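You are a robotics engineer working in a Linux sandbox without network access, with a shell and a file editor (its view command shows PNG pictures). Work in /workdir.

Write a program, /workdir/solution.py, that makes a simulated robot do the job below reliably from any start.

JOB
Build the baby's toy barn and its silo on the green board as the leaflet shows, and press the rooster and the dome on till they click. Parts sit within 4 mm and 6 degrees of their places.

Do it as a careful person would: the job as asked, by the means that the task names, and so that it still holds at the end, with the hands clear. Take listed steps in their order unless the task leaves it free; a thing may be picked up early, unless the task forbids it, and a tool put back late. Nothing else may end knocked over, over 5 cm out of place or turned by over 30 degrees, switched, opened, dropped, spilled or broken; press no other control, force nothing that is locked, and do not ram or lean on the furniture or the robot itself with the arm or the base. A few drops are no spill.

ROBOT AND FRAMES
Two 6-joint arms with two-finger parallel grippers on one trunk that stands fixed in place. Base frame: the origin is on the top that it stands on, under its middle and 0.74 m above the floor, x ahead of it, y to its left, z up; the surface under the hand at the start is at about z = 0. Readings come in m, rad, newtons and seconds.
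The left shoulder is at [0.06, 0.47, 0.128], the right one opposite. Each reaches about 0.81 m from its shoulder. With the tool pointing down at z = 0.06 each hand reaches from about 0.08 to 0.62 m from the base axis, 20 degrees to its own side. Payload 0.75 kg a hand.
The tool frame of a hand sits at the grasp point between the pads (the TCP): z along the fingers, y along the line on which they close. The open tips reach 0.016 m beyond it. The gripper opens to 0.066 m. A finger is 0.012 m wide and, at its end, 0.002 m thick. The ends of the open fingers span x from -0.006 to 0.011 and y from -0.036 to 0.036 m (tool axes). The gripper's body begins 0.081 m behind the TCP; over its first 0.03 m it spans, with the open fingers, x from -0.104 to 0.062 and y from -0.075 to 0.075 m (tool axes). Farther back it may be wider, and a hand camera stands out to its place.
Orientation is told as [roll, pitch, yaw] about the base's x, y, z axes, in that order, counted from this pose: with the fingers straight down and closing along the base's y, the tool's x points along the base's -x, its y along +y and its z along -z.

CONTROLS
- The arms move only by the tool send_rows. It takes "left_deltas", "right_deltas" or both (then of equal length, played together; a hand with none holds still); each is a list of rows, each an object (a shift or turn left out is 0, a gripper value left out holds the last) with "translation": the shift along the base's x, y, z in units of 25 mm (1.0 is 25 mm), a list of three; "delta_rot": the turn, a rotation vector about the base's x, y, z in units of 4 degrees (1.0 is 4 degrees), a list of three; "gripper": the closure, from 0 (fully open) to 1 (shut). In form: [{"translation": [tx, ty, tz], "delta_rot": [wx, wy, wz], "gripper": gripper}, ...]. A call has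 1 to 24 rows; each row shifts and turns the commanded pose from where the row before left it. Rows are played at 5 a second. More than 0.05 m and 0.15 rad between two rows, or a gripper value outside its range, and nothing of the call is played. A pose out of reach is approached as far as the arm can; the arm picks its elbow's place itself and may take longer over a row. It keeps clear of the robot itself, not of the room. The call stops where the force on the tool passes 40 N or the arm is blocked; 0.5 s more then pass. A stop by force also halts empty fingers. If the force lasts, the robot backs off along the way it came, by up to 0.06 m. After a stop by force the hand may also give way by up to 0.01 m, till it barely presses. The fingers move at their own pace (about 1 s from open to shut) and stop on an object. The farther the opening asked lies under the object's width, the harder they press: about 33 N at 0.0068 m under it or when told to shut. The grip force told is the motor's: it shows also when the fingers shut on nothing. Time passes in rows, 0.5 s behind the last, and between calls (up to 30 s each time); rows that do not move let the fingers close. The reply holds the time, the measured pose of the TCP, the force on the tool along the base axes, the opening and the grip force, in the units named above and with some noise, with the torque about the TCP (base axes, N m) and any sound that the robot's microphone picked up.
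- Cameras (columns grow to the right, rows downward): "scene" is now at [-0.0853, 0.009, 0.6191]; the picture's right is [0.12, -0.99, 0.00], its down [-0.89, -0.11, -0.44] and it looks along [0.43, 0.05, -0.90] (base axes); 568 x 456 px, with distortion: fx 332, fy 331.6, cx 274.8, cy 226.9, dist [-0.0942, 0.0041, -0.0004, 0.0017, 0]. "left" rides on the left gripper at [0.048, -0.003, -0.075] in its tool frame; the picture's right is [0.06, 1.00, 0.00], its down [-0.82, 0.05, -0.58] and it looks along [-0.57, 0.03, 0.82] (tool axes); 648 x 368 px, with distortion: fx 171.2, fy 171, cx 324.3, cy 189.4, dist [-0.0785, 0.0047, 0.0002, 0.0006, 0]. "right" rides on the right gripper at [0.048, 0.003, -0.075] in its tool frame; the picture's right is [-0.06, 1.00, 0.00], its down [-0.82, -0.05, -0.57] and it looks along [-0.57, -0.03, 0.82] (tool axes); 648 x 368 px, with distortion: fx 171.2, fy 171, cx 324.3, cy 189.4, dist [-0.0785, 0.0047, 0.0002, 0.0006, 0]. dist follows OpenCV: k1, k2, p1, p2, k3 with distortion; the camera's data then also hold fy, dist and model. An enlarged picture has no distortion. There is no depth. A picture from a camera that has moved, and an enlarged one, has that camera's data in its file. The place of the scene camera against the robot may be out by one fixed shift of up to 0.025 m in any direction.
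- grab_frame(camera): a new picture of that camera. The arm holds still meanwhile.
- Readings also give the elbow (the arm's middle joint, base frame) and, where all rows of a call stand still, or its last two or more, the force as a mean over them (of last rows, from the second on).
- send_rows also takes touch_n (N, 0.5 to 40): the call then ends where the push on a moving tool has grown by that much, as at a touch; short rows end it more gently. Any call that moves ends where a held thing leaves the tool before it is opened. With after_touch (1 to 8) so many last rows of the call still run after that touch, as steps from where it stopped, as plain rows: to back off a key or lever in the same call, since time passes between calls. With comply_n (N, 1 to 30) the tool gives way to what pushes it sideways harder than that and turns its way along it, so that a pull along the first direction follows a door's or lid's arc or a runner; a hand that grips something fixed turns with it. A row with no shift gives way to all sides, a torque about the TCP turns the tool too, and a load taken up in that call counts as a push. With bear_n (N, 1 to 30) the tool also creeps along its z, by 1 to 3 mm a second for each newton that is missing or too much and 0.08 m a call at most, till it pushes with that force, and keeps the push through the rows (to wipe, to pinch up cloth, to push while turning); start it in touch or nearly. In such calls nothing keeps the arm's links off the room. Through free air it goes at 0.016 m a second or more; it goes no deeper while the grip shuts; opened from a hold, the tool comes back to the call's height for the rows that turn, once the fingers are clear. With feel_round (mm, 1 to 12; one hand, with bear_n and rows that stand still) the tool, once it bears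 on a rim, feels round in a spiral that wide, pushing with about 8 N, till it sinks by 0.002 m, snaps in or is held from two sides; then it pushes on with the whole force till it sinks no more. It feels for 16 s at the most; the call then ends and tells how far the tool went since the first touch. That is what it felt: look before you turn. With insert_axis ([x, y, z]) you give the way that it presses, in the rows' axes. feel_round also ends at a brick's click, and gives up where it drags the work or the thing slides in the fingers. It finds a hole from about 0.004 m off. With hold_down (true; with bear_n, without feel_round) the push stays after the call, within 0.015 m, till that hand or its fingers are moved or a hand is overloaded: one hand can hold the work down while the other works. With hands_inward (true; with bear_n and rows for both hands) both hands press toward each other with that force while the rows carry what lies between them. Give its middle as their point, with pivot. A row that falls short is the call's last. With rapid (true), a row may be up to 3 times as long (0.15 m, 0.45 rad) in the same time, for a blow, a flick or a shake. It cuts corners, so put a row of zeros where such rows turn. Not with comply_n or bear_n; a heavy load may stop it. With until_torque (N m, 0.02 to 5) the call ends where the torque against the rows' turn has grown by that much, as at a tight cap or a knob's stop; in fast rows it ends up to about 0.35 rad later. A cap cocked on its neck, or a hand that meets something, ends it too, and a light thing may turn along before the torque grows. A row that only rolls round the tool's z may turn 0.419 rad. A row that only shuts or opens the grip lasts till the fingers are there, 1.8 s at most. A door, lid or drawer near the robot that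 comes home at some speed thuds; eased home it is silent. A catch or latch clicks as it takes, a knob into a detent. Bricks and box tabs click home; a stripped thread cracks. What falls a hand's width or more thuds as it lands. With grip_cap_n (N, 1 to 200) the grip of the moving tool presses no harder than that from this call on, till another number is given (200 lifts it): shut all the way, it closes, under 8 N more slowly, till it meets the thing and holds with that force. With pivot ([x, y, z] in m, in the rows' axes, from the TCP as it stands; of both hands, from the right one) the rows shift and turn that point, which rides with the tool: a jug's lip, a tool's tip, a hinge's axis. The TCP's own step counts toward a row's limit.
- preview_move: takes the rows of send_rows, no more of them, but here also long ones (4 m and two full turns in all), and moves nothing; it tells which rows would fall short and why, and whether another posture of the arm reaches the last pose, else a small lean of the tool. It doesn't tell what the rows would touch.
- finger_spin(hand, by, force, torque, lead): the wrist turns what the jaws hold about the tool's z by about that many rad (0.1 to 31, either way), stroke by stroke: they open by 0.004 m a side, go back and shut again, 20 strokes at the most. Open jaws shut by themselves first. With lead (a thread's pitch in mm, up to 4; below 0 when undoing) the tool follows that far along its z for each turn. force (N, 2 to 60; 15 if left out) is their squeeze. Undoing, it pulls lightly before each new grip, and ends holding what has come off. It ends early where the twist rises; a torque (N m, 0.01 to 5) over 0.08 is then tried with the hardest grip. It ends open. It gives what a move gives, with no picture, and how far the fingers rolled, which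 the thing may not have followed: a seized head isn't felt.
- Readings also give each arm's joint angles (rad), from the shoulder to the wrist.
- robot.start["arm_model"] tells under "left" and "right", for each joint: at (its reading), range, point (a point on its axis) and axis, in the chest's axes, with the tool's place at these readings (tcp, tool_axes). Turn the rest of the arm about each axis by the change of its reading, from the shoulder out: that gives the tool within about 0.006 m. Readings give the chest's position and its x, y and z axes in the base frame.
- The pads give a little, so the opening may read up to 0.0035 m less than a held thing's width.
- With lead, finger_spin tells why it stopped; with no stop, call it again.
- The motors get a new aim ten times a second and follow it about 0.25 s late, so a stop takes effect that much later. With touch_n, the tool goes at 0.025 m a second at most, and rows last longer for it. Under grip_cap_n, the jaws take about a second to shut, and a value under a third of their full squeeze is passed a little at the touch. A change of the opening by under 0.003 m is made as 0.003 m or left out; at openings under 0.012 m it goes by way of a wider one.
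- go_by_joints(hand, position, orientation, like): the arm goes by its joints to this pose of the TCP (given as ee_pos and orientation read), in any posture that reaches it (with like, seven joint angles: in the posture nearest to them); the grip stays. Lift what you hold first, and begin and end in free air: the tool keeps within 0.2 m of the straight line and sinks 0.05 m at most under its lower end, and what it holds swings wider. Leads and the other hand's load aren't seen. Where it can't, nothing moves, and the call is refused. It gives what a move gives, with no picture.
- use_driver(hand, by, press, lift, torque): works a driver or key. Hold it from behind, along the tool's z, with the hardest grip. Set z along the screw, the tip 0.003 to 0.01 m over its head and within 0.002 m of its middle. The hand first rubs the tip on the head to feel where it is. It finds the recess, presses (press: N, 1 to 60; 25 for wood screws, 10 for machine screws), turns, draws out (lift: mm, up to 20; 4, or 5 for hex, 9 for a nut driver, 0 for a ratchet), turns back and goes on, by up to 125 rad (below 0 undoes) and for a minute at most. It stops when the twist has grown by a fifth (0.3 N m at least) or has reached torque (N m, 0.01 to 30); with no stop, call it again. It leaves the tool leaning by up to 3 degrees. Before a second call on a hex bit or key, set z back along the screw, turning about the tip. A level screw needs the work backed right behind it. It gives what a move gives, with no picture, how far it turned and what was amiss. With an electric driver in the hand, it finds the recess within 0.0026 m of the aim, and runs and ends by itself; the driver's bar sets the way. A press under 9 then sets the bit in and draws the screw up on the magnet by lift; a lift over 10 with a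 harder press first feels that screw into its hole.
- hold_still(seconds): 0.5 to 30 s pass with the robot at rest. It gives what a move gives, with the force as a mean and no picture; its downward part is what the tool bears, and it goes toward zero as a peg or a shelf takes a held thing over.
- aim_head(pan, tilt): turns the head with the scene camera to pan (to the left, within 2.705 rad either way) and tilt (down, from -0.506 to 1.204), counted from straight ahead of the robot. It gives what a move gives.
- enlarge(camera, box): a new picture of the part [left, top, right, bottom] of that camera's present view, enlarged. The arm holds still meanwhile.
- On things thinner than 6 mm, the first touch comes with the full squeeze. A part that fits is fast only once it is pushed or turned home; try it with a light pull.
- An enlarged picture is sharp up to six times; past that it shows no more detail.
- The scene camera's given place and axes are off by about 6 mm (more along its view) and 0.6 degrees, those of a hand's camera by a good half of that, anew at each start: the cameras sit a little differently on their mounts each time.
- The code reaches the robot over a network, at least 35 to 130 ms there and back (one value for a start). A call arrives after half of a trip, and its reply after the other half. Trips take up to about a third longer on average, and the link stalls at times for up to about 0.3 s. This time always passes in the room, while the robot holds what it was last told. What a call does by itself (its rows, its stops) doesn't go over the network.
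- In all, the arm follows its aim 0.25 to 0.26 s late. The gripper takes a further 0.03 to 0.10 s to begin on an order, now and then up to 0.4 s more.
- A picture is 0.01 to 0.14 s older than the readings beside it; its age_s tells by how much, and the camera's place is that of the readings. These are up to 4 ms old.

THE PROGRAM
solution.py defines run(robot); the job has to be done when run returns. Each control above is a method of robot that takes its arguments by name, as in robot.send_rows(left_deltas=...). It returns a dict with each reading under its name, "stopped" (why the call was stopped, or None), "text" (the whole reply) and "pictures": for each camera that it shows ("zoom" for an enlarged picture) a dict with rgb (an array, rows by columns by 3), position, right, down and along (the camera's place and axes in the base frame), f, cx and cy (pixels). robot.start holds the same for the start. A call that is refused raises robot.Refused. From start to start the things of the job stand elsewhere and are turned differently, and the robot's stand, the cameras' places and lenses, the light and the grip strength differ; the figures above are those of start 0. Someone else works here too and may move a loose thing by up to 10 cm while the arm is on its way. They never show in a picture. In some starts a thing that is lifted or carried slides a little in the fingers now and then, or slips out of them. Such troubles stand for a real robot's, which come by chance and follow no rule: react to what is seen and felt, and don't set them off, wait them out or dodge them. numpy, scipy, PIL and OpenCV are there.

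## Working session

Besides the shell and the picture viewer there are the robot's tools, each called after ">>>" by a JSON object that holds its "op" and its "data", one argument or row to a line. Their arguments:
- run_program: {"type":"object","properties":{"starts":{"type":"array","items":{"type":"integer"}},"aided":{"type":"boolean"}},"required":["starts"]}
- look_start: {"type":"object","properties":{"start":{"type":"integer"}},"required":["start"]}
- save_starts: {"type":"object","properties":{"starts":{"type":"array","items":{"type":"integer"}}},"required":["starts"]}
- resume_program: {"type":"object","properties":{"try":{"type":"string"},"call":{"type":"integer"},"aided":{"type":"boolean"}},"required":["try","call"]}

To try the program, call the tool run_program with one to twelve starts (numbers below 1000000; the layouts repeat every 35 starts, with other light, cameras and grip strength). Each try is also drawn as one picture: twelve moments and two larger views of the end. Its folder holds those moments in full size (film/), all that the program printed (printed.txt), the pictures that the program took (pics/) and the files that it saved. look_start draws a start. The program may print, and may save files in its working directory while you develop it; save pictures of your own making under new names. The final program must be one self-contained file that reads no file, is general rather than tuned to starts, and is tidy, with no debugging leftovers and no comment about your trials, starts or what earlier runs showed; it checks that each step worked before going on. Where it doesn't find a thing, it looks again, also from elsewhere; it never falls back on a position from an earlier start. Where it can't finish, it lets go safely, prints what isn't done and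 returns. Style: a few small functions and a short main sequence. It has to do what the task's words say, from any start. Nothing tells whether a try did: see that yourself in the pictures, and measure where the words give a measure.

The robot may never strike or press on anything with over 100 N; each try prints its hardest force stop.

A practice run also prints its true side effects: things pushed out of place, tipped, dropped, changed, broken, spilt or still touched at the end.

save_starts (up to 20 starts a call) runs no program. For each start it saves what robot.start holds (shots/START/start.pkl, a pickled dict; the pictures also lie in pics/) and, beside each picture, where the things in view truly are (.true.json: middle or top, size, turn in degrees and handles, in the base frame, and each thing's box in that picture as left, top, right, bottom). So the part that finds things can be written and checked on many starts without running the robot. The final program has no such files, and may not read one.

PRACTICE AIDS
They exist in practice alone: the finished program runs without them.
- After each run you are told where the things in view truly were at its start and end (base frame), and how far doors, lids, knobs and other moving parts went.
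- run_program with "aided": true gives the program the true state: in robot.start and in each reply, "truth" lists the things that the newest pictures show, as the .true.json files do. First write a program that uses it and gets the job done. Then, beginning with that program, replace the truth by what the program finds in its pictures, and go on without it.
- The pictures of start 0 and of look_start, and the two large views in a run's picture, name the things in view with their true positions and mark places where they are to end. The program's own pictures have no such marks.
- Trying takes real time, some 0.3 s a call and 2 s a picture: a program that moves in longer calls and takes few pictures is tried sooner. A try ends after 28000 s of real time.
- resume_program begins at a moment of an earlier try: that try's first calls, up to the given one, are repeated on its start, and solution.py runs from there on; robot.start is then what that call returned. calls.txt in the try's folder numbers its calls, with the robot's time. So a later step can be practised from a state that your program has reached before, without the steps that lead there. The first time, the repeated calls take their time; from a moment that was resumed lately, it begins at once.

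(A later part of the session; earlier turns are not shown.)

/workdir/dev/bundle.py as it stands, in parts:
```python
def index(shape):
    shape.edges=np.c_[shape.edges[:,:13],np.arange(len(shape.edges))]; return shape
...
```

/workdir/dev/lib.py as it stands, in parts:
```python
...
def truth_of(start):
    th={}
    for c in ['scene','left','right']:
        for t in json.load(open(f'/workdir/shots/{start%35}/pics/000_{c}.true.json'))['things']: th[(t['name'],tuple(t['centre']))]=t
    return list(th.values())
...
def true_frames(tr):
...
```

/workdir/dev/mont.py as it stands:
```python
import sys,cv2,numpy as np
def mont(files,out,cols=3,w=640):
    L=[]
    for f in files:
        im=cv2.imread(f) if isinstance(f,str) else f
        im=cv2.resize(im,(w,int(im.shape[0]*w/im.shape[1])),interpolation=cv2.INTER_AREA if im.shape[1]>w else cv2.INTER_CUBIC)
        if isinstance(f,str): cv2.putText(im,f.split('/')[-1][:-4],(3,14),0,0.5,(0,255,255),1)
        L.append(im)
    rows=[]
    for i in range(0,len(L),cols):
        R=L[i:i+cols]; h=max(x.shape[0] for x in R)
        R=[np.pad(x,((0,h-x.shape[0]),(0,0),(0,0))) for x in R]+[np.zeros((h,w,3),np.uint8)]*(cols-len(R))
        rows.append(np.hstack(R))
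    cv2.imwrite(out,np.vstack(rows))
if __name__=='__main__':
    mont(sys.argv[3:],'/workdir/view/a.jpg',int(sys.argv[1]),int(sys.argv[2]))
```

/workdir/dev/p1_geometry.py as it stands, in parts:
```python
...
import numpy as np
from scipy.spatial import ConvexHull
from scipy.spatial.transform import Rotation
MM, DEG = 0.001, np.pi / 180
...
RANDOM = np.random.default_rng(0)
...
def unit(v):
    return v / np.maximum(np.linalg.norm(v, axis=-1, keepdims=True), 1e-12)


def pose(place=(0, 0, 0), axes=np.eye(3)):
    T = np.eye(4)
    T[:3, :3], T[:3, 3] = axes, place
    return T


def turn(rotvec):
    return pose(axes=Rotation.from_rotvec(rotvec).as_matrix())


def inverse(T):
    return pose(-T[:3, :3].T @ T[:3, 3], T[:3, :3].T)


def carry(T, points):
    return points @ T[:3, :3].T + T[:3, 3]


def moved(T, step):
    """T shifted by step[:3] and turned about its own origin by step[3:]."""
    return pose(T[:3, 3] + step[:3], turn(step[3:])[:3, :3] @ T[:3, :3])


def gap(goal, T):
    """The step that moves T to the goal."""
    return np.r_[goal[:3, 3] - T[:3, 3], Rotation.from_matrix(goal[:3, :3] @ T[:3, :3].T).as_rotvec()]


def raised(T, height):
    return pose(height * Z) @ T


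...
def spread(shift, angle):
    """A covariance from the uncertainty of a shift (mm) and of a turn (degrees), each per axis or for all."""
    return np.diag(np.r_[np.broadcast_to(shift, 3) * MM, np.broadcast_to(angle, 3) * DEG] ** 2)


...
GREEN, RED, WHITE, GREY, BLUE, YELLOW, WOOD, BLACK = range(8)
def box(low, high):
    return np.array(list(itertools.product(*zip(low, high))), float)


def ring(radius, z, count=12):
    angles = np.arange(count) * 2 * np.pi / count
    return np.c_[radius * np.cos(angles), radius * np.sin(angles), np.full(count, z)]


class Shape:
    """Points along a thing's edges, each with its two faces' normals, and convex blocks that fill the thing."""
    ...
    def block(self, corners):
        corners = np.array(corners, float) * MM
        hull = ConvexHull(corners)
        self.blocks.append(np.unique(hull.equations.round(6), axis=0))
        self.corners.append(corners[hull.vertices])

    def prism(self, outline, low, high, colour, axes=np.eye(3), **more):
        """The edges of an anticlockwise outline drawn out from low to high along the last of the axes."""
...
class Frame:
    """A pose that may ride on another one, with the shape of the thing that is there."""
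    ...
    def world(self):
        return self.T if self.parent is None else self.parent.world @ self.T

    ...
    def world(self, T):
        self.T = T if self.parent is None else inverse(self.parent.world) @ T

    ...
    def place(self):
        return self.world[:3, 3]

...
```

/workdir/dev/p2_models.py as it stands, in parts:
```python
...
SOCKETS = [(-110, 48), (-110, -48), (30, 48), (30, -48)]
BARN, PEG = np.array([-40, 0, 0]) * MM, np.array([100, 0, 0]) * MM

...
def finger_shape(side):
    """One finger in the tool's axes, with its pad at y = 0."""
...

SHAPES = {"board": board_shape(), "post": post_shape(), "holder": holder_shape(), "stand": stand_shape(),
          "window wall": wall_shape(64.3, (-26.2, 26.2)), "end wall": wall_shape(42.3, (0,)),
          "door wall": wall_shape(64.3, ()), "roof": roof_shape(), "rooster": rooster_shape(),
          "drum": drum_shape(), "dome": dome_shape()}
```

```bash
cd /workdir
python3 - <<'E'
import re
p='/workdir/dev/p1_geometry.py'; s=open(p).read()
s=s.replace('''def pose(place=(0, 0, 0), axes=np.eye(3)):
    T = np.eye(4)
    T[:3, :3], T[:3, 3] = axes, place
    return T
''','''def pose(place=(0, 0, 0), axes=np.eye(3)):
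    T = np.zeros(np.broadcast_shapes(np.shape(place)[:-1], np.shape(axes)[:-2]) + (4, 4))
    T[..., :3, :3], T[..., :3, 3], T[..., 3, 3] = axes, place, 1
    return T


def about(axis, angles):
    """The poses turned by these angles about an axis."""
    cross, angles = np.cross(np.eye(3), axis), np.asarray(angles)[..., None, None]
    return pose(axes=np.eye(3) + np.sin(angles) * cross + (1 - np.cos(angles)) * (cross @ cross))
''')
s=s.replace('''def inverse(T):
    return pose(-T[:3, :3].T @ T[:3, 3], T[:3, :3].T)


def carry(T, points):
    return points @ T[:3, :3].T + T[:3, 3]
''','''def inverse(T):
    return np.linalg.inv(T)


def carry(T, points):
    return points @ T[..., :3, :3].swapaxes(-1, -2) + (T[:3, 3] if T.ndim == 2 else T[..., None, :3, 3])
''')
s=s.replace('''    return pose(height * Z) @ T
''','''    return pose(np.multiply.outer(height, Z)) @ T
''')
open(p,'w').write(s)
p='/workdir/dev/p2_models.py'; s=open(p).read()
s=s.replace('''SHAPES = {"board"''','''def leaflet_shape():
    shape = Shape(10)
    slope = np.array([X, [0, 0.454, 0.891], [0, -0.891, 0.454]])
    shape.prism([(-210, 0), (210, 0), (210, 297), (-210, 297)], -1, 0, WHITE, slope)
    shape.block([(x, y, z) for x in (-210, 210) for y, z in ((0, 0), (135, 265), (193, 0))])
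    return shape


def fixtures_shape():
    """The camera mast and the feet of the arms, in the base frame."""
    shape = Shape()
    shape.block(np.vstack([box((-40, -35, 0), (35, 35, 0)), box((-170, -40, 700), (-50, 40, 700))]))
    shape.block(np.vstack([ring(60, 0, 8), ring(50, 30, 8)]))
    for side in (1, -1):
        shape.block(np.vstack([ring(105, 0, 8), ring(75, 80, 8)]) + (60, 470 * side, 0))
    return shape


SHAPES = {"leaflet": leaflet_shape(), "board"''')
open(p,'w').write(s)
E
cat > dev/p4_arm.py <<'E'


# ---------------------------------------------------------------- the arms

UPPER, CRANK, FORE, HAND = np.hypot(0.05955, 0.3), np.arctan2(0.05955, 0.3), 0.3, 0.19974
LIMITS = np.array([[-2.0, -1.75, CRANK + 0.15, -2.95, 0.2, -2.97], [2.0, 1.17, 3.03, 2.95, 2.14, 2.97]])
DOWN, SHOULDER, OPEN = pose(axes=np.diag([-1.0, 1, -1])), np.eye(6)[1], 66 * MM


class Mishap(Exception):
    """A step went wrong."""


def links(q):
    """Elbow, wrist and tool pose, from the shoulder, at these joint angles."""
    q = np.moveaxis(q, -1, 0)
    waist = about(Z, q[0])
    elbow = UPPER * (waist @ about(Y, q[1] + CRANK))[..., :3, 2]
    fore = waist @ about(Y, q[1] + q[2])
    wrist = elbow + FORE * fore[..., :3, 2]
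    axes = (fore @ about(Z, q[3]) @ about(Y, q[4]) @ about(Z, q[5]))[..., :3, :3]
    return elbow, wrist, pose(wrist + HAND * axes[..., 2], axes)


def angles(T):
    """The joint angles, elbow up, for tool poses from the shoulder; an arm that falls short is straight."""
    x, y, z = np.moveaxis(T[..., :3, 3] - HAND * T[..., :3, 2], -1, 0)
    waist = np.arctan2(y, x)
    bend = np.arccos(np.clip((x * x + y * y + z * z - UPPER ** 2 - FORE ** 2) / (2 * UPPER * FORE), -1, 1))
    lean = np.arctan2(np.hypot(x, y), z) - np.arctan2(FORE * np.sin(bend), UPPER + FORE * np.cos(bend))
    M = about(Y, -lean - bend) @ about(Z, -waist) @ T
    return np.stack([waist, lean - CRANK, bend + CRANK, np.arctan2(M[..., 1, 2], M[..., 0, 2]),
                     np.arccos(np.clip(M[..., 2, 2], -1, 1)), np.arctan2(M[..., 2, 1], -M[..., 2, 0])], -1)


def levers(q):
    """How far out the wrist is from the shoulder and from the elbow, in the places of those joints."""
    result = np.zeros(np.shape(q))
    result[..., 2] = FORE * np.sin(q[..., 1] + q[..., 2])
    result[..., 1] = UPPER * np.sin(q[..., 1] + CRANK) + result[..., 2]
    return result


def lag(q, ways):
    """By how much the command has to lead joints that move these ways (-1 to 1), for weight and friction."""
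    weight = levers(q) * [0, 0.04, 0.025, 0, 0, 0]
    return ways * (weight + [0.003, 0, 0, 0.0035, 0.005, 0.0045]) - weight - 0.003 * SHOULDER


def hand_balls(opening):
    """Balls (x, y, z, radius) that fill the gripper, in the tool's axes."""
    finger = [(x, 24, -62, 19) for x in (-8, 11)]
    for z in (15, 10, 4, -4, -14, -27, -42):
        share = (16 - z) / 61
        radius = 1 + 11 * share
        finger += [(x, 5 * share + radius, z, radius)
                   for x in np.linspace(-2.1 - 22 * share + radius, 7.8 + 14 * share - radius, 3)]
    finger = np.array(finger) * MM + [0, opening / 2, 0, 0]
    body = [(x, y, -96, 21) for x in (-14, 14) for y in (-56, -28, 0, 28, 56)]
    body += [(0, 0, -128, 40), (0, 0, -165, 35), (-84, 0, -116, 32), (-48, 0, -120, 26), (50, 0, -80, 15)]
    return np.vstack([finger, finger * [1, -1, 1, 1], np.array(body) * MM])


def hand_shape():
    shape = Shape()
    for low, high in (((-36, -76, -116), (36, 76, -81)), ((-114, -26, -142), (-30, 26, -90)),
                      ((-36, -38, -235), (36, 38, -110))):
        shape.block(box(low, high))
    return shape


def camera_pose(picture):
    axes = np.c_[picture["right"], picture["down"], picture["along"]]
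    return pose(picture["position"], Rotation.from_matrix(axes).as_matrix())


class Arm:
    """One arm: its readings, its command, and what has been learnt of where its hand truly is."""

    def __init__(self, robot, name):
        self.robot, self.name, self.side = robot, name, 1 if name == "left" else -1
        self.shoulder = pose((0.06, 0.47 * self.side, 0.128))
        self.home = np.array([0.15 * self.side, -0.6, 1.75, 0, 1.8, 0])
        self.hand = Frame(np.eye(4), shape=hand_shape())
        self.fingers = [Frame(np.eye(4), self.hand, finger_shape(side)) for side in (1, -1)]
        self.errors = np.zeros(20)      # of the base (6), the joints (6), their sag (2) and the tool (6)
        self.doubt = block_diag(spread((14, 14, 4), 0.3), 0.03 ** 2 * np.eye(6), 0.02 ** 2 * np.eye(2), spread(1.5, 0.6))
        self.held, self.command, self.heard = None, None, ""
        self.read(robot.start)
        self.mount = inverse(self.shoulder @ links(self.joints)[2]) @ camera_pose(robot.start["pictures"][name])
        self.camera = Frame(self.mount.copy(), self.hand)

    # -- where the hand is

    def base(self, errors):
        return moved(self.shoulder, errors[:6])

    def slack(self, q, errors):
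        return errors[6:12] + levers(q) * np.r_[0, errors[12:14], 0, 0, 0]

    def pose_at(self, q, errors=None):
        e = self.errors if errors is None else errors
        return self.base(e) @ links(q + self.slack(q, e))[2] @ moved(np.eye(4), e[14:])

    def joints_for(self, T):
        e = self.errors
        q = angles(inverse(self.base(e)) @ T @ inverse(moved(np.eye(4), e[14:])))
        return q - self.slack(q, e)

    def balls(self, q, opening):
        """Balls that fill the arm at these joint angles: their middles and their radii."""
        elbow, wrist, tool = links(q + self.slack(q, self.errors))
        hand, shares = hand_balls(opening), np.linspace(0, 1, 7)[:, None]
        middles = np.concatenate([carry(tool, hand[:, :3]), elbow[..., None, :] * shares[4:],
                                  elbow[..., None, :] * (1 - shares) + wrist[..., None, :] * shares], -2)
        return carry(self.base(self.errors), middles), np.r_[hand[:, 3], np.full(10, 42 * MM)]

    def note(self, told):
        """Takes in a reading of the tool's pose. The hand's place grows less sure as it travels."""
        q = angles(inverse(self.shoulder) @ told)
        way = np.abs(q - getattr(self, "joints", q)).max()
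        self.doubt[14:, 14:] += spread(0.6, 0.2) * min(way, 1)
        self.joints, self.hand.T = q, self.pose_at(q)

    def read(self, reply):
        axes = Rotation.from_euler("xyz", reply[self.name + "_orientation"]).as_matrix()
        self.note(pose(reply[self.name + "_ee_pos"], axes) @ DOWN)
        self.width, self.force = reply[self.name + "_width"], np.array(reply[self.name + "_contact_force"])
        self.heard += reply["text"]
        for side, finger in zip((1, -1), self.fingers):
            finger.T = pose(side * self.width / 2 * Y)

    def hand_doubt(self):
        """The uncertainty of the hand's pose, and how that pose follows the arm's errors."""
        T = self.pose_at(self.joints)
        slopes = np.array([gap(self.pose_at(self.joints, self.errors + 1e-5 * e), T) for e in np.eye(20)]).T * 1e5
        return slopes @ self.doubt @ slopes.T, slopes

    def learn(self, left):
        """Corrects the arm's errors by the hand's pose as it was fitted, with the uncertainty that is left."""
        before, slopes = self.hand_doubt()
        gain = self.doubt @ slopes.T @ np.linalg.inv(before)
        self.errors = self.errors + gain @ gap(self.hand.T, self.pose_at(self.joints))
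        self.doubt = self.doubt - gain @ (before - left) @ gain.T
        self.doubt[14:, 14:] += spread(0.3, 0.1)
        self.hand.T = self.pose_at(self.joints)

    # -- moving

    def sync(self):
        """Makes sure of the commanded pose, by giving it anew."""
        self.aim = self.joints + lag(self.joints, 0)
        self.command = self.shoulder @ links(self.aim)[2]
        turns = Rotation.from_matrix((self.command @ DOWN)[:3, :3]).as_euler("xyz")
        self.read(self.robot.go_by_joints(hand=self.name, position=list(self.command[:3, 3]), orientation=list(turns)))

    def send(self, aims, opening=None):
        """Commands these joint angles in turn, a row or as many as it takes for each."""
        rows = []
        for aim in aims:
            T = self.shoulder @ links(aim)[2]
            step = gap(T, self.command)
            count = 1 + int(max(np.linalg.norm(step[:3]) / 0.049, np.linalg.norm(step[3:]) / 0.149))
            step = step / count
            rows += [{"translation": list(step[:3] / 0.025), "delta_rot": list(step[3:] / (4 * DEG))}] * count
            self.aim, self.command = aim, T
        if opening is not None:
            rows[0] = dict(rows[0], gripper=float(np.clip(1 - opening / OPEN, 0, 1)))
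        for first in range(0, len(rows), 24):
            reply = self.robot.send_rows(**{self.name + "_deltas": rows[first:first + 24]})
            self.read(reply)
            if reply["stopped"]:
                self.sync()
                raise Mishap(f"the {self.name} arm was stopped: {reply['stopped']}")

    def follow(self, waypoints, pace, opening=None):
        """Goes through joint angles at about this many metres a row, easing in and out."""
        path = np.vstack([self.joints, waypoints])
        fine = np.concatenate([np.linspace(a, b, 8, endpoint=False) for a, b in zip(path, path[1:])] + [path[-1:]])
        poses = links(fine)[2]
        steps = np.array([gap(b, a) for a, b in zip(poses, poses[1:])])
        way = np.r_[0, np.cumsum(np.linalg.norm(steps.reshape(-1, 2, 3), axis=2).dot(np.diag([1, 0.27])).max(1))]
        count = int(way[-1] / pace) + 1
        marks = np.cumsum([0, 0.5] + [1] * (count - 1) + [0.35, 0.15])
        path = np.array([np.interp(marks / marks[-1] * way[-1], way, q) for q in fine.T]).T
        ways = np.tanh((path[1:] - path[np.maximum(np.arange(len(path) - 1) - 2, 0)]) / 0.003)
        self.send(path[1:] + lag(path[1:], ways), opening)

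    def slide(self, goal, pace=12 * MM, opening=None):
        """Moves the hand straight to a pose."""
        start = self.hand.T
        poses = np.array([moved(start, share * gap(goal, start)) for share in np.linspace(0.2, 1, 5)])
        self.follow(self.joints_for(poses), pace, opening)

    def grip(self, opening):
        self.send([self.aim] * 3, opening)
E
sed -i 's/^from scipy.spatial import ConvexHull/from scipy.linalg import block_diag\nfrom scipy.spatial import ConvexHull/' dev/p1_geometry.py
cat > dev/p5_plan.py <<'E'


# ---------------------------------------------------------------- planning

BACK = 55 * MM      # how far along the fingers a hand comes in and draws back


def hold(x, z, facing, lean, depth):
    """The tool's pose on a part: the point (x, 0, z) lies between the pads, this far from the fingers' ends."""
    pad = pose(np.array([-2.5, 0, depth - 16]) * MM)
    return pose(np.array([x, 0, z]) * MM) @ about(Z, facing * DEG) @ about(Y, lean * DEG) @ DOWN @ pad


class Kind:
    """How a kind of part is handled."""

    def __init__(self, turns, entry, holds):
        self.turns = about(Z, np.arange(turns) * 2 * np.pi / turns)     # the turns that leave it as it was
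        self.entry = entry * MM                                         # how far it slides into its place
        holds = list(holds)
        self.holds = np.array([hold(*h[:5]) for h in holds])
        self.widths = np.array([h[5] for h in holds]) * MM
        self.costs = np.array([h[6] + (h[3] / 45) ** 2 for h in holds])


def wall_kind(half):
    spots = [0, 22, -22] + ([46, -46] if half > 50 else [])
    return Kind(2, 84, ((x, 70, 0, lean, 13, 6, abs(x) / 25) for x in spots for lean in range(-72, 73, 12)))


LEANS = range(-60, 61, 12)
KINDS = {
    "post": Kind(4, 16, ((0, z, 0, lean, 12, 20, (82 - z) / 25) for z in (82, 48) for lean in range(-96, 97, 12))),
    "window wall": wall_kind(64), "end wall": wall_kind(42), "door wall": wall_kind(64),
    "roof": Kind(2, 10, ((0, 75, facing, lean, 8, 30, 0) for facing in (0, 90) for lean in LEANS)),
    "rooster": Kind(1, 11, [(0, 27, facing, lean, 6, 5, 0) for facing in (0, 180) for lean in range(-84, 85, 12)] +
                    [(0, 6, facing, side * lean, 5, 18, -1) for facing in (90, -90) for side in (1, -1)
                     for lean in range(52, 125, 8)]),
    "drum": Kind(18, 110, ((0, z, 0, lean, 9, 50, (34 - z) / 25) for z in (34, 14) for lean in LEANS)),
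    "dome": Kind(18, 14, ((0, 8.5, 0, lean, 4.5, 52, 0) for lean in LEANS))}


def ajar(width):
    """How wide the fingers open for a part."""
    return min(width + 18 * MM, OPEN)


def clearance(middles, radii, things):
    """The least room between each set of balls and the things."""
    room = np.full(middles.shape[:-1], 0.06)
    radii = np.broadcast_to(radii, room.shape)
    for thing in things:
        local = carry(inverse(thing.world), middles)
        corners = np.vstack(thing.shape.corners)
        near = ((local > corners.min(0) - 0.08) & (local < corners.max(0) + 0.08)).all(-1)
        for planes in thing.shape.blocks if near.any() else ():
            room[near] = np.minimum(room[near], (local[near] @ planes[:, :3].T + planes[:, 3]).max(1) - radii[near])
    return room.min(-1)


def between(first, second):
    """The least room between two sets of balls."""
    (a, r), (b, s) = first, second
    squares = (a * a).sum(-1)[..., None] + (b * b).sum(-1)[..., None, :] - 2 * a @ b.swapaxes(-1, -2)
    return (np.sqrt(np.maximum(squares, 0)) - r[:, None] - s).min((-1, -2))


def strain(arm, poses, opening, things, part=None):
    """How awkward each series of tool poses is for an arm among things; infinite where it can't be done."""
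    q = arm.joints_for(poses)
    spare = np.minimum(q - LIMITS[0], LIMITS[1] - q).min(-2)
    able = (spare.min(-1) > 0.03) & (np.ptp(q, axis=-2).max(-1) < 1)
    result = np.full(able.shape, np.inf)
    if able.any():
        middles, radii = arm.balls(q[able], opening)
        heights = middles[..., 2] - radii + np.where(radii < 5 * MM, 8 * MM, 0)
        room = np.minimum(clearance(middles, radii, things), heights.min(-1)).min(-1)
        tight = np.maximum(1 - spare[able] / [0.2, 0.2, 0.45, 0.5, 0.5, 0.25], 0)
        cost = 2 * (tight ** 2).sum(-1) + 4 * np.maximum(1 - room / (22 * MM), 0) ** 2
        result[able] = np.where(room > 3 * MM, cost, np.inf)
    return result


def visit(grasps, heights):
    """The tool poses of a visit to each grasp: along the fingers, and straight above it."""
    grasps = grasps[..., None, :, :]
    return np.concatenate([grasps @ pose(np.outer([-BACK, -BACK / 2, -BACK / 5, 0], Z)), raised(grasps, heights)], -3)


def free_holds(part):
    """Which holds leave the hand clear of the part itself."""
    kind, still = KINDS[part.name], [Frame(np.eye(4), shape=part.shape)]
    balls = [hand_balls(width + 5 * MM) for width in kind.widths]
    return np.array([clearance(carry(h, b[:, :3]), b[:, 3], still) > MM for h, b in zip(kind.holds, balls)])


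def grasp_costs(arm, part, T, heights, things):
    """For each hold of a part at this pose: how awkward its best turn is, and that turn."""
    kind = KINDS[part.name]
    costs = np.full((len(kind.holds), len(kind.turns)), np.inf)
    for width in set(kind.widths):
        chosen = (kind.widths == width) & free_holds(part)
        costs[chosen] = strain(arm, visit(T @ kind.turns @ kind.holds[chosen, None], heights), ajar(width), things)
    return costs.min(1) + kind.costs / 2, kind.turns[costs.argmin(1)]


def entry_heights(part):
    return np.linspace(0, KINDS[part.name].entry + 22 * MM, 6)[1:]


def meeting(giver, given, taker, taken, widths, things):
    """The best pose of a part in the air for it to pass from one hold to another: its awkwardness and the pose."""
    steps = pose(np.outer([-BACK, -BACK / 2, -BACK / 5, 0], Z))
    first, second = (hand_balls(ajar(width)) for width in widths)
    room = min(between((carry(a, first[:, :3]), first[:, 3]), (carry(b, second[:, :3]), second[:, 3])).min()
               for a, b in ((given @ steps, taken), (given, taken @ steps)))
    if room < 7 * MM:
        return np.inf, None
    a, b = given[:3, 2], taken[:3, 2]
    facing = Rotation.align_vectors([-Z, taker.side * Y], [unit(a + b), unit(a - b)])[0].as_matrix()
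    swings = Rotation.from_rotvec(RANDOM.normal(0, [0.25, 0.35, 0.35], (80, 3))).as_matrix()
    poses = pose(RANDOM.uniform([0.22, -0.15, 0.24], [0.42, 0.15, 0.38], (80, 3)), swings @ facing)
    poses = poses @ pose(-given[:3, 3])
    costs = sum(strain(arm, (poses @ grasp)[:, None] @ steps, ajar(width), things)
                for arm, grasp, width in zip((giver, taker), (given, taken), widths))
    costs += 1 - poses[:, 2, 2] / 2 + 4 * max(1 - room / (25 * MM), 0) ** 2
    for best in np.argsort(costs)[:6]:
        balls = [arm.balls(arm.joints_for(poses[best] @ grasp), 0) for arm, grasp in ((giver, given), (taker, taken))]
        if between(*balls) > 7 * MM:
            return costs[best], poses[best]
    return np.inf, None


def best_handover(part, giver, grasps, taker, goal, things):
    """Of the giver's grasps (cost, pose on the part, width), the best to pass the part on for its goal.

    Gives the whole cost, the grasp's number, the part's pose in the air, the taker's grasp and its width.
    """
    kind = KINDS[part.name]
    places = grasp_costs(taker, part, goal, entry_heights(part), things)[0]
    pairs = sorted((cost + places[j], i, j) for i, (cost, _, _) in enumerate(grasps) for j in range(len(places)))
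    best, tried = (np.inf,), 0
    for cost, i, j in pairs:
        if cost + 0.5 >= best[0] or tried > 25:
            break
        for taken in kind.turns[::max(1, len(kind.turns) // 8)] @ kind.holds[j]:
            if taken[:3, 2] @ grasps[i][1][:3, 2] < np.cos(50 * DEG):
                more, T = meeting(giver, grasps[i][1], taker, taken, (grasps[i][2], kind.widths[j]), things)
                tried += T is not None
                if cost + more < best[0]:
                    best = cost + more, i, T, taken, kind.widths[j]
    return best


def best_pick(arms, part, goal, things):
    """The best way to pick a part up for its goal: the cost, the arm, its grasp on the part and that one's width."""
    kind, options = KINDS[part.name], []
    picks = {arm: grasp_costs(arm, part, part.world, np.array([15, 30, 45]) * MM, things) for arm in arms}
    for arm, (costs, turns) in picks.items():
        costs = costs + grasp_costs(arm, part, goal, entry_heights(part), things)[0]
        i = costs.argmin()
        options.append((costs[i], arm, turns[i] @ kind.holds[i], kind.widths[i]))
    for giver, taker in (arms, arms[::-1]) if min(o[0] for o in options) > HANDOVER else ():
        costs, turns = picks[giver]
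        grasps = list(zip(costs, turns @ kind.holds, kind.widths))
        cost, *way = best_handover(part, giver, grasps, taker, goal, things)
        if way:
            options.append((cost + HANDOVER, giver) + grasps[way[0]][1:])
    return min(options, key=lambda option: option[0])


HANDOVER = 2.5      # how awkward a handover is in itself
E
cat > dev/u5.py <<'E'
exec(open('/workdir/dev/lib.py').read())
class Rb: pass
def goals(B):
    G=[('post',pose((x*MM,y*MM,.005))) for x,y in SOCKETS]
    G+=[('window wall',pose((-.04,.048,.02))),('end wall',pose((-.11,0,.02))@about(Z,90*DEG)),('end wall',pose((.03,0,.02))@about(Z,90*DEG)),('door wall',pose((-.04,-.048,.02)))]
    G+=[('roof',pose((-.04,0,.104))),('rooster',pose((-.04,0,.19))),('drum',pose((.1,0,.02))),('drum',pose((.1,0,.068))),('dome',pose((.1,0,.116)))]
    return [(n,B.world@T) for n,T in G]
def desc(part,G):
    z=G[:3,2]; return f"lean{np.degrees(np.arccos(-z[2])):3.0f}"
for s in map(int,sys.argv[1:]):
    rb=Rb(); rb.start=pickle.load(open(f'/workdir/shots/{s}/start.pkl','rb')); arms=[Arm(rb,'left'),Arm(rb,'right')]
    tr=truth_of(s); things=true_frames(tr); B=[t for t in things if t.name=='board'][0]
    for t in tr:
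        if 'leaflet' in t['name']: things.append(Frame(pose((*t['centre'][:2],0))@about(Z,t['yaw']*DEG)@pose((0,-.0965,0)),None,SHAPES['leaflet'],'leaflet'))
    things.append(Frame(np.eye(4),None,fixtures_shape()))
    done=[]; line=f'{s:2d}'; t0=time.time()
    for n,goal in goals(B):
        opts=[]
        for p in things:
            if p.name==n and p not in done:
                KINDS['drum'].entry=.13-goal[2,3]
                opts.append((best_pick(arms,p,goal,[t for t in things if t is not p]),p))
                if n=='post' and opts[-1][0][0]<1: break
        (c,arm,G,w),p=min(opts,key=lambda o:o[0][0]); 
        direct=False
        if np.isfinite(c):
            direct=strain(arm,visit(goal@KINDS[n].turns@G,entry_heights(p)),ajar(w),[t for t in things if t is not p]).min()<c
        line+=f" |{n[:4]} {arm.name[0]}{'' if direct else 'H'} {c:.1f} {desc(p,G)[4:]}"
        p.world=goal; done.append(p)
    print(line,f'{time.time()-t0:.0f}s',flush=True)
E
export OMP_NUM_THREADS=1 OPENBLAS_NUM_THREADS=1; timeout 500 python3 dev/u5.py 0 1 2 3
```

```text
 0 |post lH 0.0   0 |post lH 0.0   0 |post lH 0.0   0 |post lH 0.0   0 |wind l 0.6   0 |end  l 0.6   0 |end  l 1.6   0 |door lH 0.0   0 |roof r 0.3  24 |roos rH 7.3  84 |drum l 0.9  36 |drum lH inf  60 |dome lH inf  60 7s
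 1 |post lH 8.9  60 |post l 2.7  60 |post l 4.1  48 |post l 0.3  24 |wind r 3.7  36 |end  r 2.0  24 |end  r 2.9  36 |door r 0.3  24 |roof rH 0.0   0 |roos r 7.0  84 |drum l 0.6  36 |drum r 0.1  12 |dome r 2.4   0 12s
 2 |post l 0.3  24 |post l 0.0   0 |post l 0.2  12 |post lH 0.0   0 |wind l 4.1  36 |end  l 2.0  24 |end  l 1.7   0 |door lH 0.0   0 |roof r 0.1  12 |roos r 7.8 100 |drum r 1.3  36 |drum r 0.1  12 |dome r 2.4   0 6s
 3 |post l 0.0   0 |post l 0.0   0 |post l 0.0   0 |post lH 0.0   0 |wind l 0.5   0 |end  l 0.7   0 |end  l 1.5   0 |door lH 0.0   0 |roof r 0.7  36 |roos l 5.7  68 |drum r 0.6  36 |drum r 0.6  36 |dome r 2.9  24 5s
```

```bash
cd /workdir; python3 - <<'E'
p='/workdir/dev/p5_plan.py'; s=open(p).read()
i=s.index('def best_pick(')
s=s[:i]+'''def best_carry(arms, part, start, goal, things):
    """The best way for one hand to carry a part from pose to pose: cost, arm, grasp on the part, its width, goal."""
    kind, options = KINDS[part.name], []
    for arm in arms:
        costs, turns = grasp_costs(arm, part, start, LIFTS, things)
        costs = costs + grasp_costs(arm, part, goal, entry_heights(part, goal), things)[0]
        i = costs.argmin()
        options.append((costs[i], arm, turns[i] @ kind.holds[i], kind.widths[i], goal))
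    return min(options, key=lambda option: option[0])


def free_spots(part, things):
    """Poses on the table, clear of other things, those first that are near both arms."""
    spots = pose(RANDOM.uniform([0.08, -0.4, 0], [0.48, 0.3, 0], (400, 3))) @ about(Z, RANDOM.uniform(0, 7, 400))
    room = clearance(carry(spots, part.shape.edges[::20, :3]), 0, things)
    far = np.hypot(spots[:, 0, 3], abs(spots[:, 1, 3]) + 0.47)
    return [spots[i] for i in np.argsort(far - 3 * room) if room[i] > 30 * MM]


def best_way(arms, part, goal, things):
    """As best_carry, but it may be the first leg of a way by the table or by the other hand."""
    kind, options = KINDS[part.name], [best_carry(arms, part, part.world, goal, things)]
    if options[0][0] > DETOUR and kind.stands:
        for spot in free_spots(part, things)[:24:4]:
            cost, *leg = best_carry(arms, part, part.world, spot, things)
            options.append((cost + DETOUR + best_carry(arms, part, spot, goal, things)[0], *leg))
    elif options[0][0] > DETOUR:
        for giver, taker in (arms, arms[::-1]):
            costs, turns = grasp_costs(giver, part, part.world, LIFTS, things)
            grasps = list(zip(costs, turns @ kind.holds, kind.widths))
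            cost, *way = best_handover(part, giver, grasps, taker, goal, things)
            if way:
                options.append((cost + DETOUR, giver, *grasps[way[0]][1:], None))
    return min(options, key=lambda option: option[0])
'''
s=s.replace('''BACK = 55 * MM      # how far along the fingers a hand comes in and draws back
''','''BACK = 55 * MM                          # how far along the fingers a hand comes in and draws back
LIFTS = np.array([15, 30, 45]) * MM     # a part is lifted straight up through these heights
DETOUR = 2.0                            # how awkward it is in itself to change hands
''')
s=s.replace('''    def __init__(self, turns, entry, holds):''','''    def __init__(self, turns, entry, stands, holds):''')
s=s.replace('''        holds = list(holds)
''','''        self.stands, holds = stands, list(holds)                        # whether it may be set down on the way
''')
s=s.replace('Kind(2, 84, (','Kind(2, 84, False, (').replace('Kind(4, 16, (','Kind(4, 16, False, (').replace('Kind(2, 10, (','Kind(2, 10, True, (').replace('Kind(1, 11, [','Kind(1, 11, False, [').replace('Kind(18, 110, (','Kind(18, 110, True, (').replace('Kind(18, 14, (','Kind(18, 14, True, (')
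s=s.replace('''((0, z, 0, lean, 9, 50, (34 - z) / 25) for z in (34, 14) for lean in LEANS)''','''((0, 34, 0, lean, 9, 50, 0) for lean in LEANS)''')
s=s.replace('''def entry_heights(part):
    return np.linspace(0, KINDS[part.name].entry + 22 * MM, 6)[1:]
''','''def entry_depth(part, goal):
    """How far a part slides into this place."""
    return 0 if goal[2, 3] < 3 * MM else min(KINDS[part.name].entry, PEG_TOP - goal[2, 3] if part.name == "drum" else 1)


def entry_heights(part, goal):
    return np.linspace(0, entry_depth(part, goal) + 22 * MM, 6)[1:]
''')
s=s.replace('entry_heights(part), things','entry_heights(part, goal), things').replace('kind.turns[::max(1, len(kind.turns) // 8)]','kind.turns')
open(p,'w').write(s)
p='/workdir/dev/p2_models.py'; s=open(p).read()
s=s.replace('BARN, PEG = np.array([-40, 0, 0]) * MM, np.array([100, 0, 0]) * MM','BARN, PEG, PEG_TOP = np.array([-40, 0, 0]) * MM, np.array([100, 0, 0]) * MM, 130 * MM')
open(p,'w').write(s)
p='/workdir/dev/u5.py'; s=open(p).read()
i=s.index('    done=[]')
s=s[:i]+'''    done=[]; line=f'{s:2d}'; t0=time.time()
    for n,goal in goals(B):
        opts=[]
        for p in things:
            if p.name==n and p not in done:
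                opts.append((best_way(arms,p,goal,[t for t in things if t is not p]),p))
                if opts[-1][0][0]<1: break
        (c,arm,G,w,to),p=min(opts,key=lambda o:o[0][0]); 
        line+=f"|{n[:3]} {arm.name[0]}{'H' if to is None else ' ' if to is goal else 'T'}{c:3.1f}{desc(p,G)[4:]}"
        p.world=goal; done.append(p)
    print(line,f'{time.time()-t0:.0f}s',flush=True)
'''
open(p,'w').write(s)
E
export OMP_NUM_THREADS=1 OPENBLAS_NUM_THREADS=1; (timeout 560 python3 dev/u5.py $(seq 0 2 34) > /tmp/a.txt 2>&1 &  timeout 560 python3 dev/u5.py $(seq 1 2 34) > /tmp/b.txt 2>&1; wait); sort -n /tmp/a.txt /tmp/b.txt
```

```text
 0|pos l 0.0  0|pos l 0.0  0|pos l 0.0  0|pos l 0.0  0|win l 0.6  0|end l 0.6  0|end l 1.6  0|doo l 0.0  0|roo r 0.3 24|roo rH6.8 84|dru l 0.9 36|dru rT2.4 12|dom rT6.4  0 12s
 1|pos lH8.5 72|pos l 2.7 60|pos l 4.1 48|pos l 0.3 24|win r 3.7 36|end r 2.0 24|end r 2.9 36|doo r 0.3 24|roo r 0.0  0|roo r 7.0 84|dru l 0.6 36|dru r 0.1 12|dom r 2.4  0 16s
 2|pos l 0.3 24|pos l 0.0  0|pos l 0.2 12|pos l 0.0  0|win l 4.1 36|end l 2.0 24|end l 1.7  0|doo l 0.0  0|roo r 0.1 12|roo rH7.7100|dru r 1.3 36|dru r 0.1 12|dom r 2.4  0 9s
 3|pos l 0.0  0|pos l 0.0  0|pos l 0.0  0|pos l 0.0  0|win l 0.5  0|end l 0.7  0|end l 1.5  0|doo l 0.0  0|roo r 0.7 36|roo l 5.7 68|dru r 0.6 36|dru r 0.6 36|dom r 2.9 24 7s
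 4|pos l 0.0  0|pos l 0.1 12|pos l 0.0  0|pos l 1.6 36|win l 0.5  0|end l 0.9 12|end l 2.1 24|doo r 1.8 36|roo r 0.1 12|roo rH8.0 92|dru r 2.6 60|dru r 2.9 48|dom r 2.7 12 18s
 5|pos l 0.0  0|pos l 0.0  0|pos l 0.0  0|pos l 0.0  0|win l 0.5  0|end l 0.7  0|end l 1.6  0|doo l 0.0  0|roo r 0.6 36|roo rH6.9 92|dru l 0.6 36|dru l 0.1 12|dom rT6.4  0 9s
 6|pos l 0.0  0|pos l 0.0  0|pos l 0.1 12|pos l 0.5 24|win l 0.7  0|end l 0.7  0|end l 2.2 24|doo l 0.4 24|roo r 0.1  0|roo rH7.0 92|dru r 0.6 36|dru r 0.1 12|dom r 2.4  0 8s
 7|pos l 0.0  0|pos l 0.0  0|pos l 0.0  0|pos l 0.0  0|win l 0.5  0|end l 0.7  0|end l 1.6  0|doo l 0.0  0|roo l 1.1 48|roo rH6.8 84|dru r 0.6 36|dru r 0.3 24|dom r 2.7 12 8s
 8|pos l 0.0  0|pos l 0.0  0|pos l 0.3 24|pos l 0.3 24|win l 0.7 12|end l 0.7  0|end r 5.4 36|doo l 0.1 12|roo r 0.1 12|roo rH7.2 92|dru r 0.6 36|dru r 0.1 12|dom r 2.4  0 8s
 9|pos l 0.7 36|pos l 0.4 24|pos l 0.0  0|pos l 0.0  0|win l 1.0 24|end lH8.9 60|end l 1.7  0|doo l 0.3 24|roo r 0.1 12|roo r 4.4 52|dru rT2.7 12|dru r 1.8 24|dom r 2.7 12 20s
10|pos l 0.4 24|pos l 0.1 12|pos l 0.0  0|pos l 0.0  0|win l 1.0 24|end l 2.1 24|end l 1.5  0|doo l 0.0  0|roo r 0.1 12|roo r 6.2 60|dru l 0.7 36|dru r 0.2 12|dom r 2.7 12 9s
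11|pos l 0.0  0|pos l 0.0  0|pos l 0.0  0|pos l 0.0  0|win l 0.5  0|end l 0.7  0|end l 1.5  0|doo l 0.0  0|roo r 0.7 36|roo rH6.8 84|dru r 0.6 36|dru r 0.6 36|dom r 2.9 24 9s
12|pos l 0.1 12|pos l 0.0  0|pos l 2.4 36|pos l 0.4 24|win l 2.6 24|end l 0.8 12|end r 4.7 36|doo l 0.3 24|roo r 0.0  0|roo rH7.3 92|dru r 0.6 36|dru r 0.1 12|dom r 2.5  0 11s
13|pos l 0.0  0|pos l 0.0  0|pos l 0.0  0|pos l 0.0  0|win l 0.5  0|end l 0.7  0|end l 1.5  0|doo l 0.0  0|roo r 0.3 24|roo rH7.0 92|dru rT2.6  0|dru rT2.1  0|dom l 5.0 36 19s
14|pos l 3.4 60|pos lH8.2 72|pos l 0.3 24|pos lH7.2 72|win r 4.4 36|end r 2.1 24|end r 2.6 36|doo r 0.3 24|roo r 0.0  0|roo r 7.0 84|dru l 0.6 36|dru rT2.3  0|dom r 2.7 12 20s
15|pos l 0.0  0|pos l 0.0  0|pos l 0.0  0|pos l 0.0  0|win l 0.5  0|end l 0.7  0|end l 1.5  0|doo l 0.0  0|roo r 0.6 36|roo rH6.9 92|dru rT2.6  0|dru rT2.1  0|dom l 2.4  0 22s
16|pos l 0.1 12|pos l 1.5 24|pos l 0.0  0|pos l 2.7 24|win l 1.2 24|end l 2.1 24|end l 2.0 24|doo r 1.8 36|roo r 0.0  0|roo l inf 84|dru rT2.7 12|dru r 1.9  0|dom r 2.5  0 20s
17|pos l 0.0  0|pos l 0.0  0|pos l 0.0  0|pos l 0.0  0|win l 0.5  0|end l 0.7  0|end l 1.5  0|doo l 0.0  0|roo r 0.3 24|roo rH6.9 92|dru l 0.7 36|dru l 1.0 36|dom r 3.3 36 9s
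18|pos l 0.3 24|pos l 0.4 24|pos l 0.0  0|pos l 0.0  0|win l 0.6 12|end lH8.9 60|end l 1.5  0|doo l 0.1 12|roo r 0.1 12|roo r 6.6 52|dru l 0.7 36|dru rT2.1  0|dom r 3.1 24 19s
19|pos l 0.0  0|pos l 0.0  0|pos l 0.0  0|pos l 0.0  0|win l 0.5  0|end l 0.7  0|end l 1.5  0|doo l 0.0  0|roo l 1.5 48|roo rH6.9 92|dru l 0.6 36|dru r 0.8 36|dom r 3.0 24 8s
20|pos l 0.0  0|pos l 0.0  0|pos l 0.0  0|pos l 0.1 12|win l 0.5  0|end l 0.7  0|end l 1.6  0|doo l 0.1 12|roo r 0.1 12|roo rH7.0 92|dru r 0.6 36|dru r 0.2 12|dom r 2.5  0 9s
21|pos l 0.0  0|pos l 0.0  0|pos l 0.0  0|pos l 0.0  0|win l 0.5  0|end l 0.7  0|end l 1.6  0|doo l 0.0  0|roo r 0.3 24|roo rH9.5124|dru r 0.6 36|dru r 0.1 12|dom r 2.4  0 8s
22|pos l 0.7 36|pos l 0.1 12|pos l 6.5 48|pos l 0.1 12|win r 1.1 24|end r 2.4 24|end l 2.5 24|doo r 1.9 36|roo r 0.0  0|roo r 5.2 60|dru r 0.6 36|dru r 0.1 12|dom r 2.5  0 12s
23|pos l 0.0  0|pos l 0.0  0|pos l 0.1 12|pos l 0.0  0|win l 0.5  0|end l 0.7  0|end l 1.7 12|doo l 0.0  0|roo r 0.1 12|roo rH6.9 92|dru r 0.6 36|dru r 0.1 12|dom r 2.4  0 9s
24|pos l 0.0  0|pos l 0.0  0|pos l 0.0  0|pos l 0.0  0|win l 0.5  0|end l 0.7  0|end l 1.5  0|doo l 0.0  0|roo r 0.6 36|roo rH6.8 84|dru r 0.6 36|dru r 0.5 24|dom r 2.4  0 9s
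25|pos l 0.1 12|pos l 2.3 36|pos l 0.3 24|pos lH6.9 72|win r 1.2 24|end r 0.9 12|end r 1.3 24|doo r 0.0  0|roo r 0.0  0|roo l inf 84|dru r 0.6 36|dru r 0.1 12|dom r 2.4  0 11s
26|pos l 0.8 24|pos l 0.0  0|pos l 6.3 48|pos l 0.3 24|win lH4.6 60|end l 1.9 12|end r 4.4 36|doo l 0.3 24|roo r 0.1 12|roo rH9.1 92|dru r 0.6 36|dru r 0.1 12|dom r 2.4  0 10s
27|pos l 0.0  0|pos l 0.0  0|pos l 0.0  0|pos l 0.0  0|win l 0.5  0|end l 0.7  0|end l 1.5  0|doo l 0.0  0|roo r 1.1 48|roo rH6.6 84|dru r 0.6 36|dru r 0.1 12|dom r 2.6 12 8s
28|pos l 0.0  0|pos l 0.0  0|pos l 0.3 24|pos l 0.1 12|win l 0.6 12|end l 0.7  0|end l 5.3 36|doo l 0.1  0|roo r 0.1 12|roo lH7.1 92|dru r 0.6 36|dru r 0.1 12|dom r 2.5  0 9s
29|pos l 0.0  0|pos l 0.0  0|pos l 0.1 12|pos l 0.0  0|win l 0.5  0|end l 0.7  0|end l 2.0 24|doo l 0.0  0|roo r 0.1 12|roo rH7.5108|dru r 0.6 36|dru r 0.1 12|dom r 2.4  0 8s
30|pos l 0.3 24|pos l 1.2 36|pos l 0.0  0|pos l 0.1 12|win l 0.6 12|end lH8.9 60|end l 1.7 12|doo l 1.8 36|roo r 0.1 12|roo r 4.4 52|dru l 0.6 36|dru rT2.1  0|dom rT6.5 12 15s
31|pos l 0.0  0|pos l 0.1 12|pos l 0.0  0|pos l 0.9 12|win l 0.7  0|end l 0.9 12|end l 1.8 12|doo lH4.2 48|roo r 0.1 12|roo rH11.5108|dru rT2.7 12|dru rT2.5 12|dom r 3.1 24 20s
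32|pos l 0.0  0|pos l 0.0  0|pos l 0.0  0|pos l 0.0  0|win l 0.5  0|end l 0.7  0|end l 1.5  0|doo l 0.0  0|roo r 1.1 48|roo rH6.8 92|dru l 1.3 36|dru rT2.1  0|dom l 2.6 12 17s
33|pos l 0.0  0|pos l 0.3 24|pos l 0.0  0|pos l 2.7 24|win l 0.7 12|end l 2.0 24|end l 1.3 24|doo r 1.8 36|roo r 0.0  0|roo l inf 84|dru rT2.6  0|dru rT2.6  0|dom r 2.7 12 19s
34|pos l 1.1 36|pos l 1.3 36|pos l 0.0  0|pos l 0.1 12|win l 1.0 24|end r 6.4 36|end l 1.2 12|doo l 0.8 24|roo r 0.0  0|roo rH7.3 92|dru l 1.8 36|dru r 1.9  0|dom r 2.5  0 18s
```

```bash
cd /workdir; python3 - <<'E'
p='/workdir/dev/p4_arm.py'; s=open(p).read()
s=s.replace('''def hand_balls(opening):
    """Balls (x, y, z, radius) that fill the gripper, in the tool's axes."""''','''def hand_balls(*openings):
    """Balls (x, y, z, radius) that fill the gripper at each of these openings, in the tool's axes."""''')
s=s.replace('''    finger = np.array(finger) * MM + [0, opening / 2, 0, 0]
''','''    finger = np.vstack([np.array(finger) * MM + [0, opening / 2, 0, 0] for opening in openings])
''')
s=s.replace('def balls(self, q, opening):','def balls(self, q, *openings):').replace('hand_balls(opening), np.linspace','hand_balls(*openings), np.linspace')
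open(p,'w').write(s)
E
cat > dev/x_pulse.py <<'E'


def run(robot):
    np.set_printoptions(precision=1,suppress=True,linewidth=200)
    a=Arm(robot,'left'); b=Arm(robot,'right'); b.sync(); a.sync()
    b.follow([b.home],40*MM); a.follow([a.home],40*MM); print('home',(a.joints-a.home)*1000,a.hand.place*1000)
    for p,yaw,tilt in (((.3,.12,.22),-20,0),((.28,-.06,.22),-40,30)):
        T=pose(p)@about(Z,yaw*DEG)@about(Y,-tilt*DEG)@DOWN; q=a.joints_for(T); a.follow([q],35*MM); print('q',q*100,'err',(a.joints-q)*1000,gap(a.hand.T,T)[:3]*1000)
        for k in range(6):
            T2=pose(RANDOM.normal(0,.02,3))@T; a.slide(T2); print('slide',(a.joints-a.joints_for(T2))*1000,gap(a.hand.T,T2)[:3]*1000)
        for j in (0,2,3,4):
            for sign in (1,-1):
                out=[]
                for amp in (2,3,4,5,6,7,8,10,12,14):
                    q0=a.joints.copy(); park=q0+lag(q0,0); e=np.eye(6)[j]*sign
                    a.send([q0+lag(q0,e)+e*amp*1e-3,park]); d=(a.joints-q0)*1000
                    out.append(f'{d[j]*sign:5.1f}({np.abs(np.delete(d,[j,5])).max():.1f})')
                print('pulse',j,sign,' '.join(out))
        key=pose((0,0,.075))
        for k in range(6):
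            a.slide(pose(RANDOM.normal(0,.005,3))@raised(T,.01)); a.slide(T); a.send([a.joints+lag(a.joints,0)]); q0=a.joints.copy()
            tq=q0+SHOULDER*.016; a.send([q0+lag(q0,SHOULDER)+SHOULDER*x for x in (.008,.016)])
            print('drop',(a.joints-tq)*1000,gap(a.hand.T@key,a.pose_at(q0+SHOULDER*(a.joints-q0))@key)[:3]*1000)
E
cat > dev/mk.sh <<'E'
#!/bin/bash
# mk.sh [extra files]: solution.py = p*.py + extras
cd /workdir; cat dev/p[0-9]*.py "$@" > solution.py; python3 -m py_compile solution.py && wc -l solution.py
E
chmod +x dev/mk.sh; dev/mk.sh dev/x_pulse.py
```

```text
925 solution.py
```

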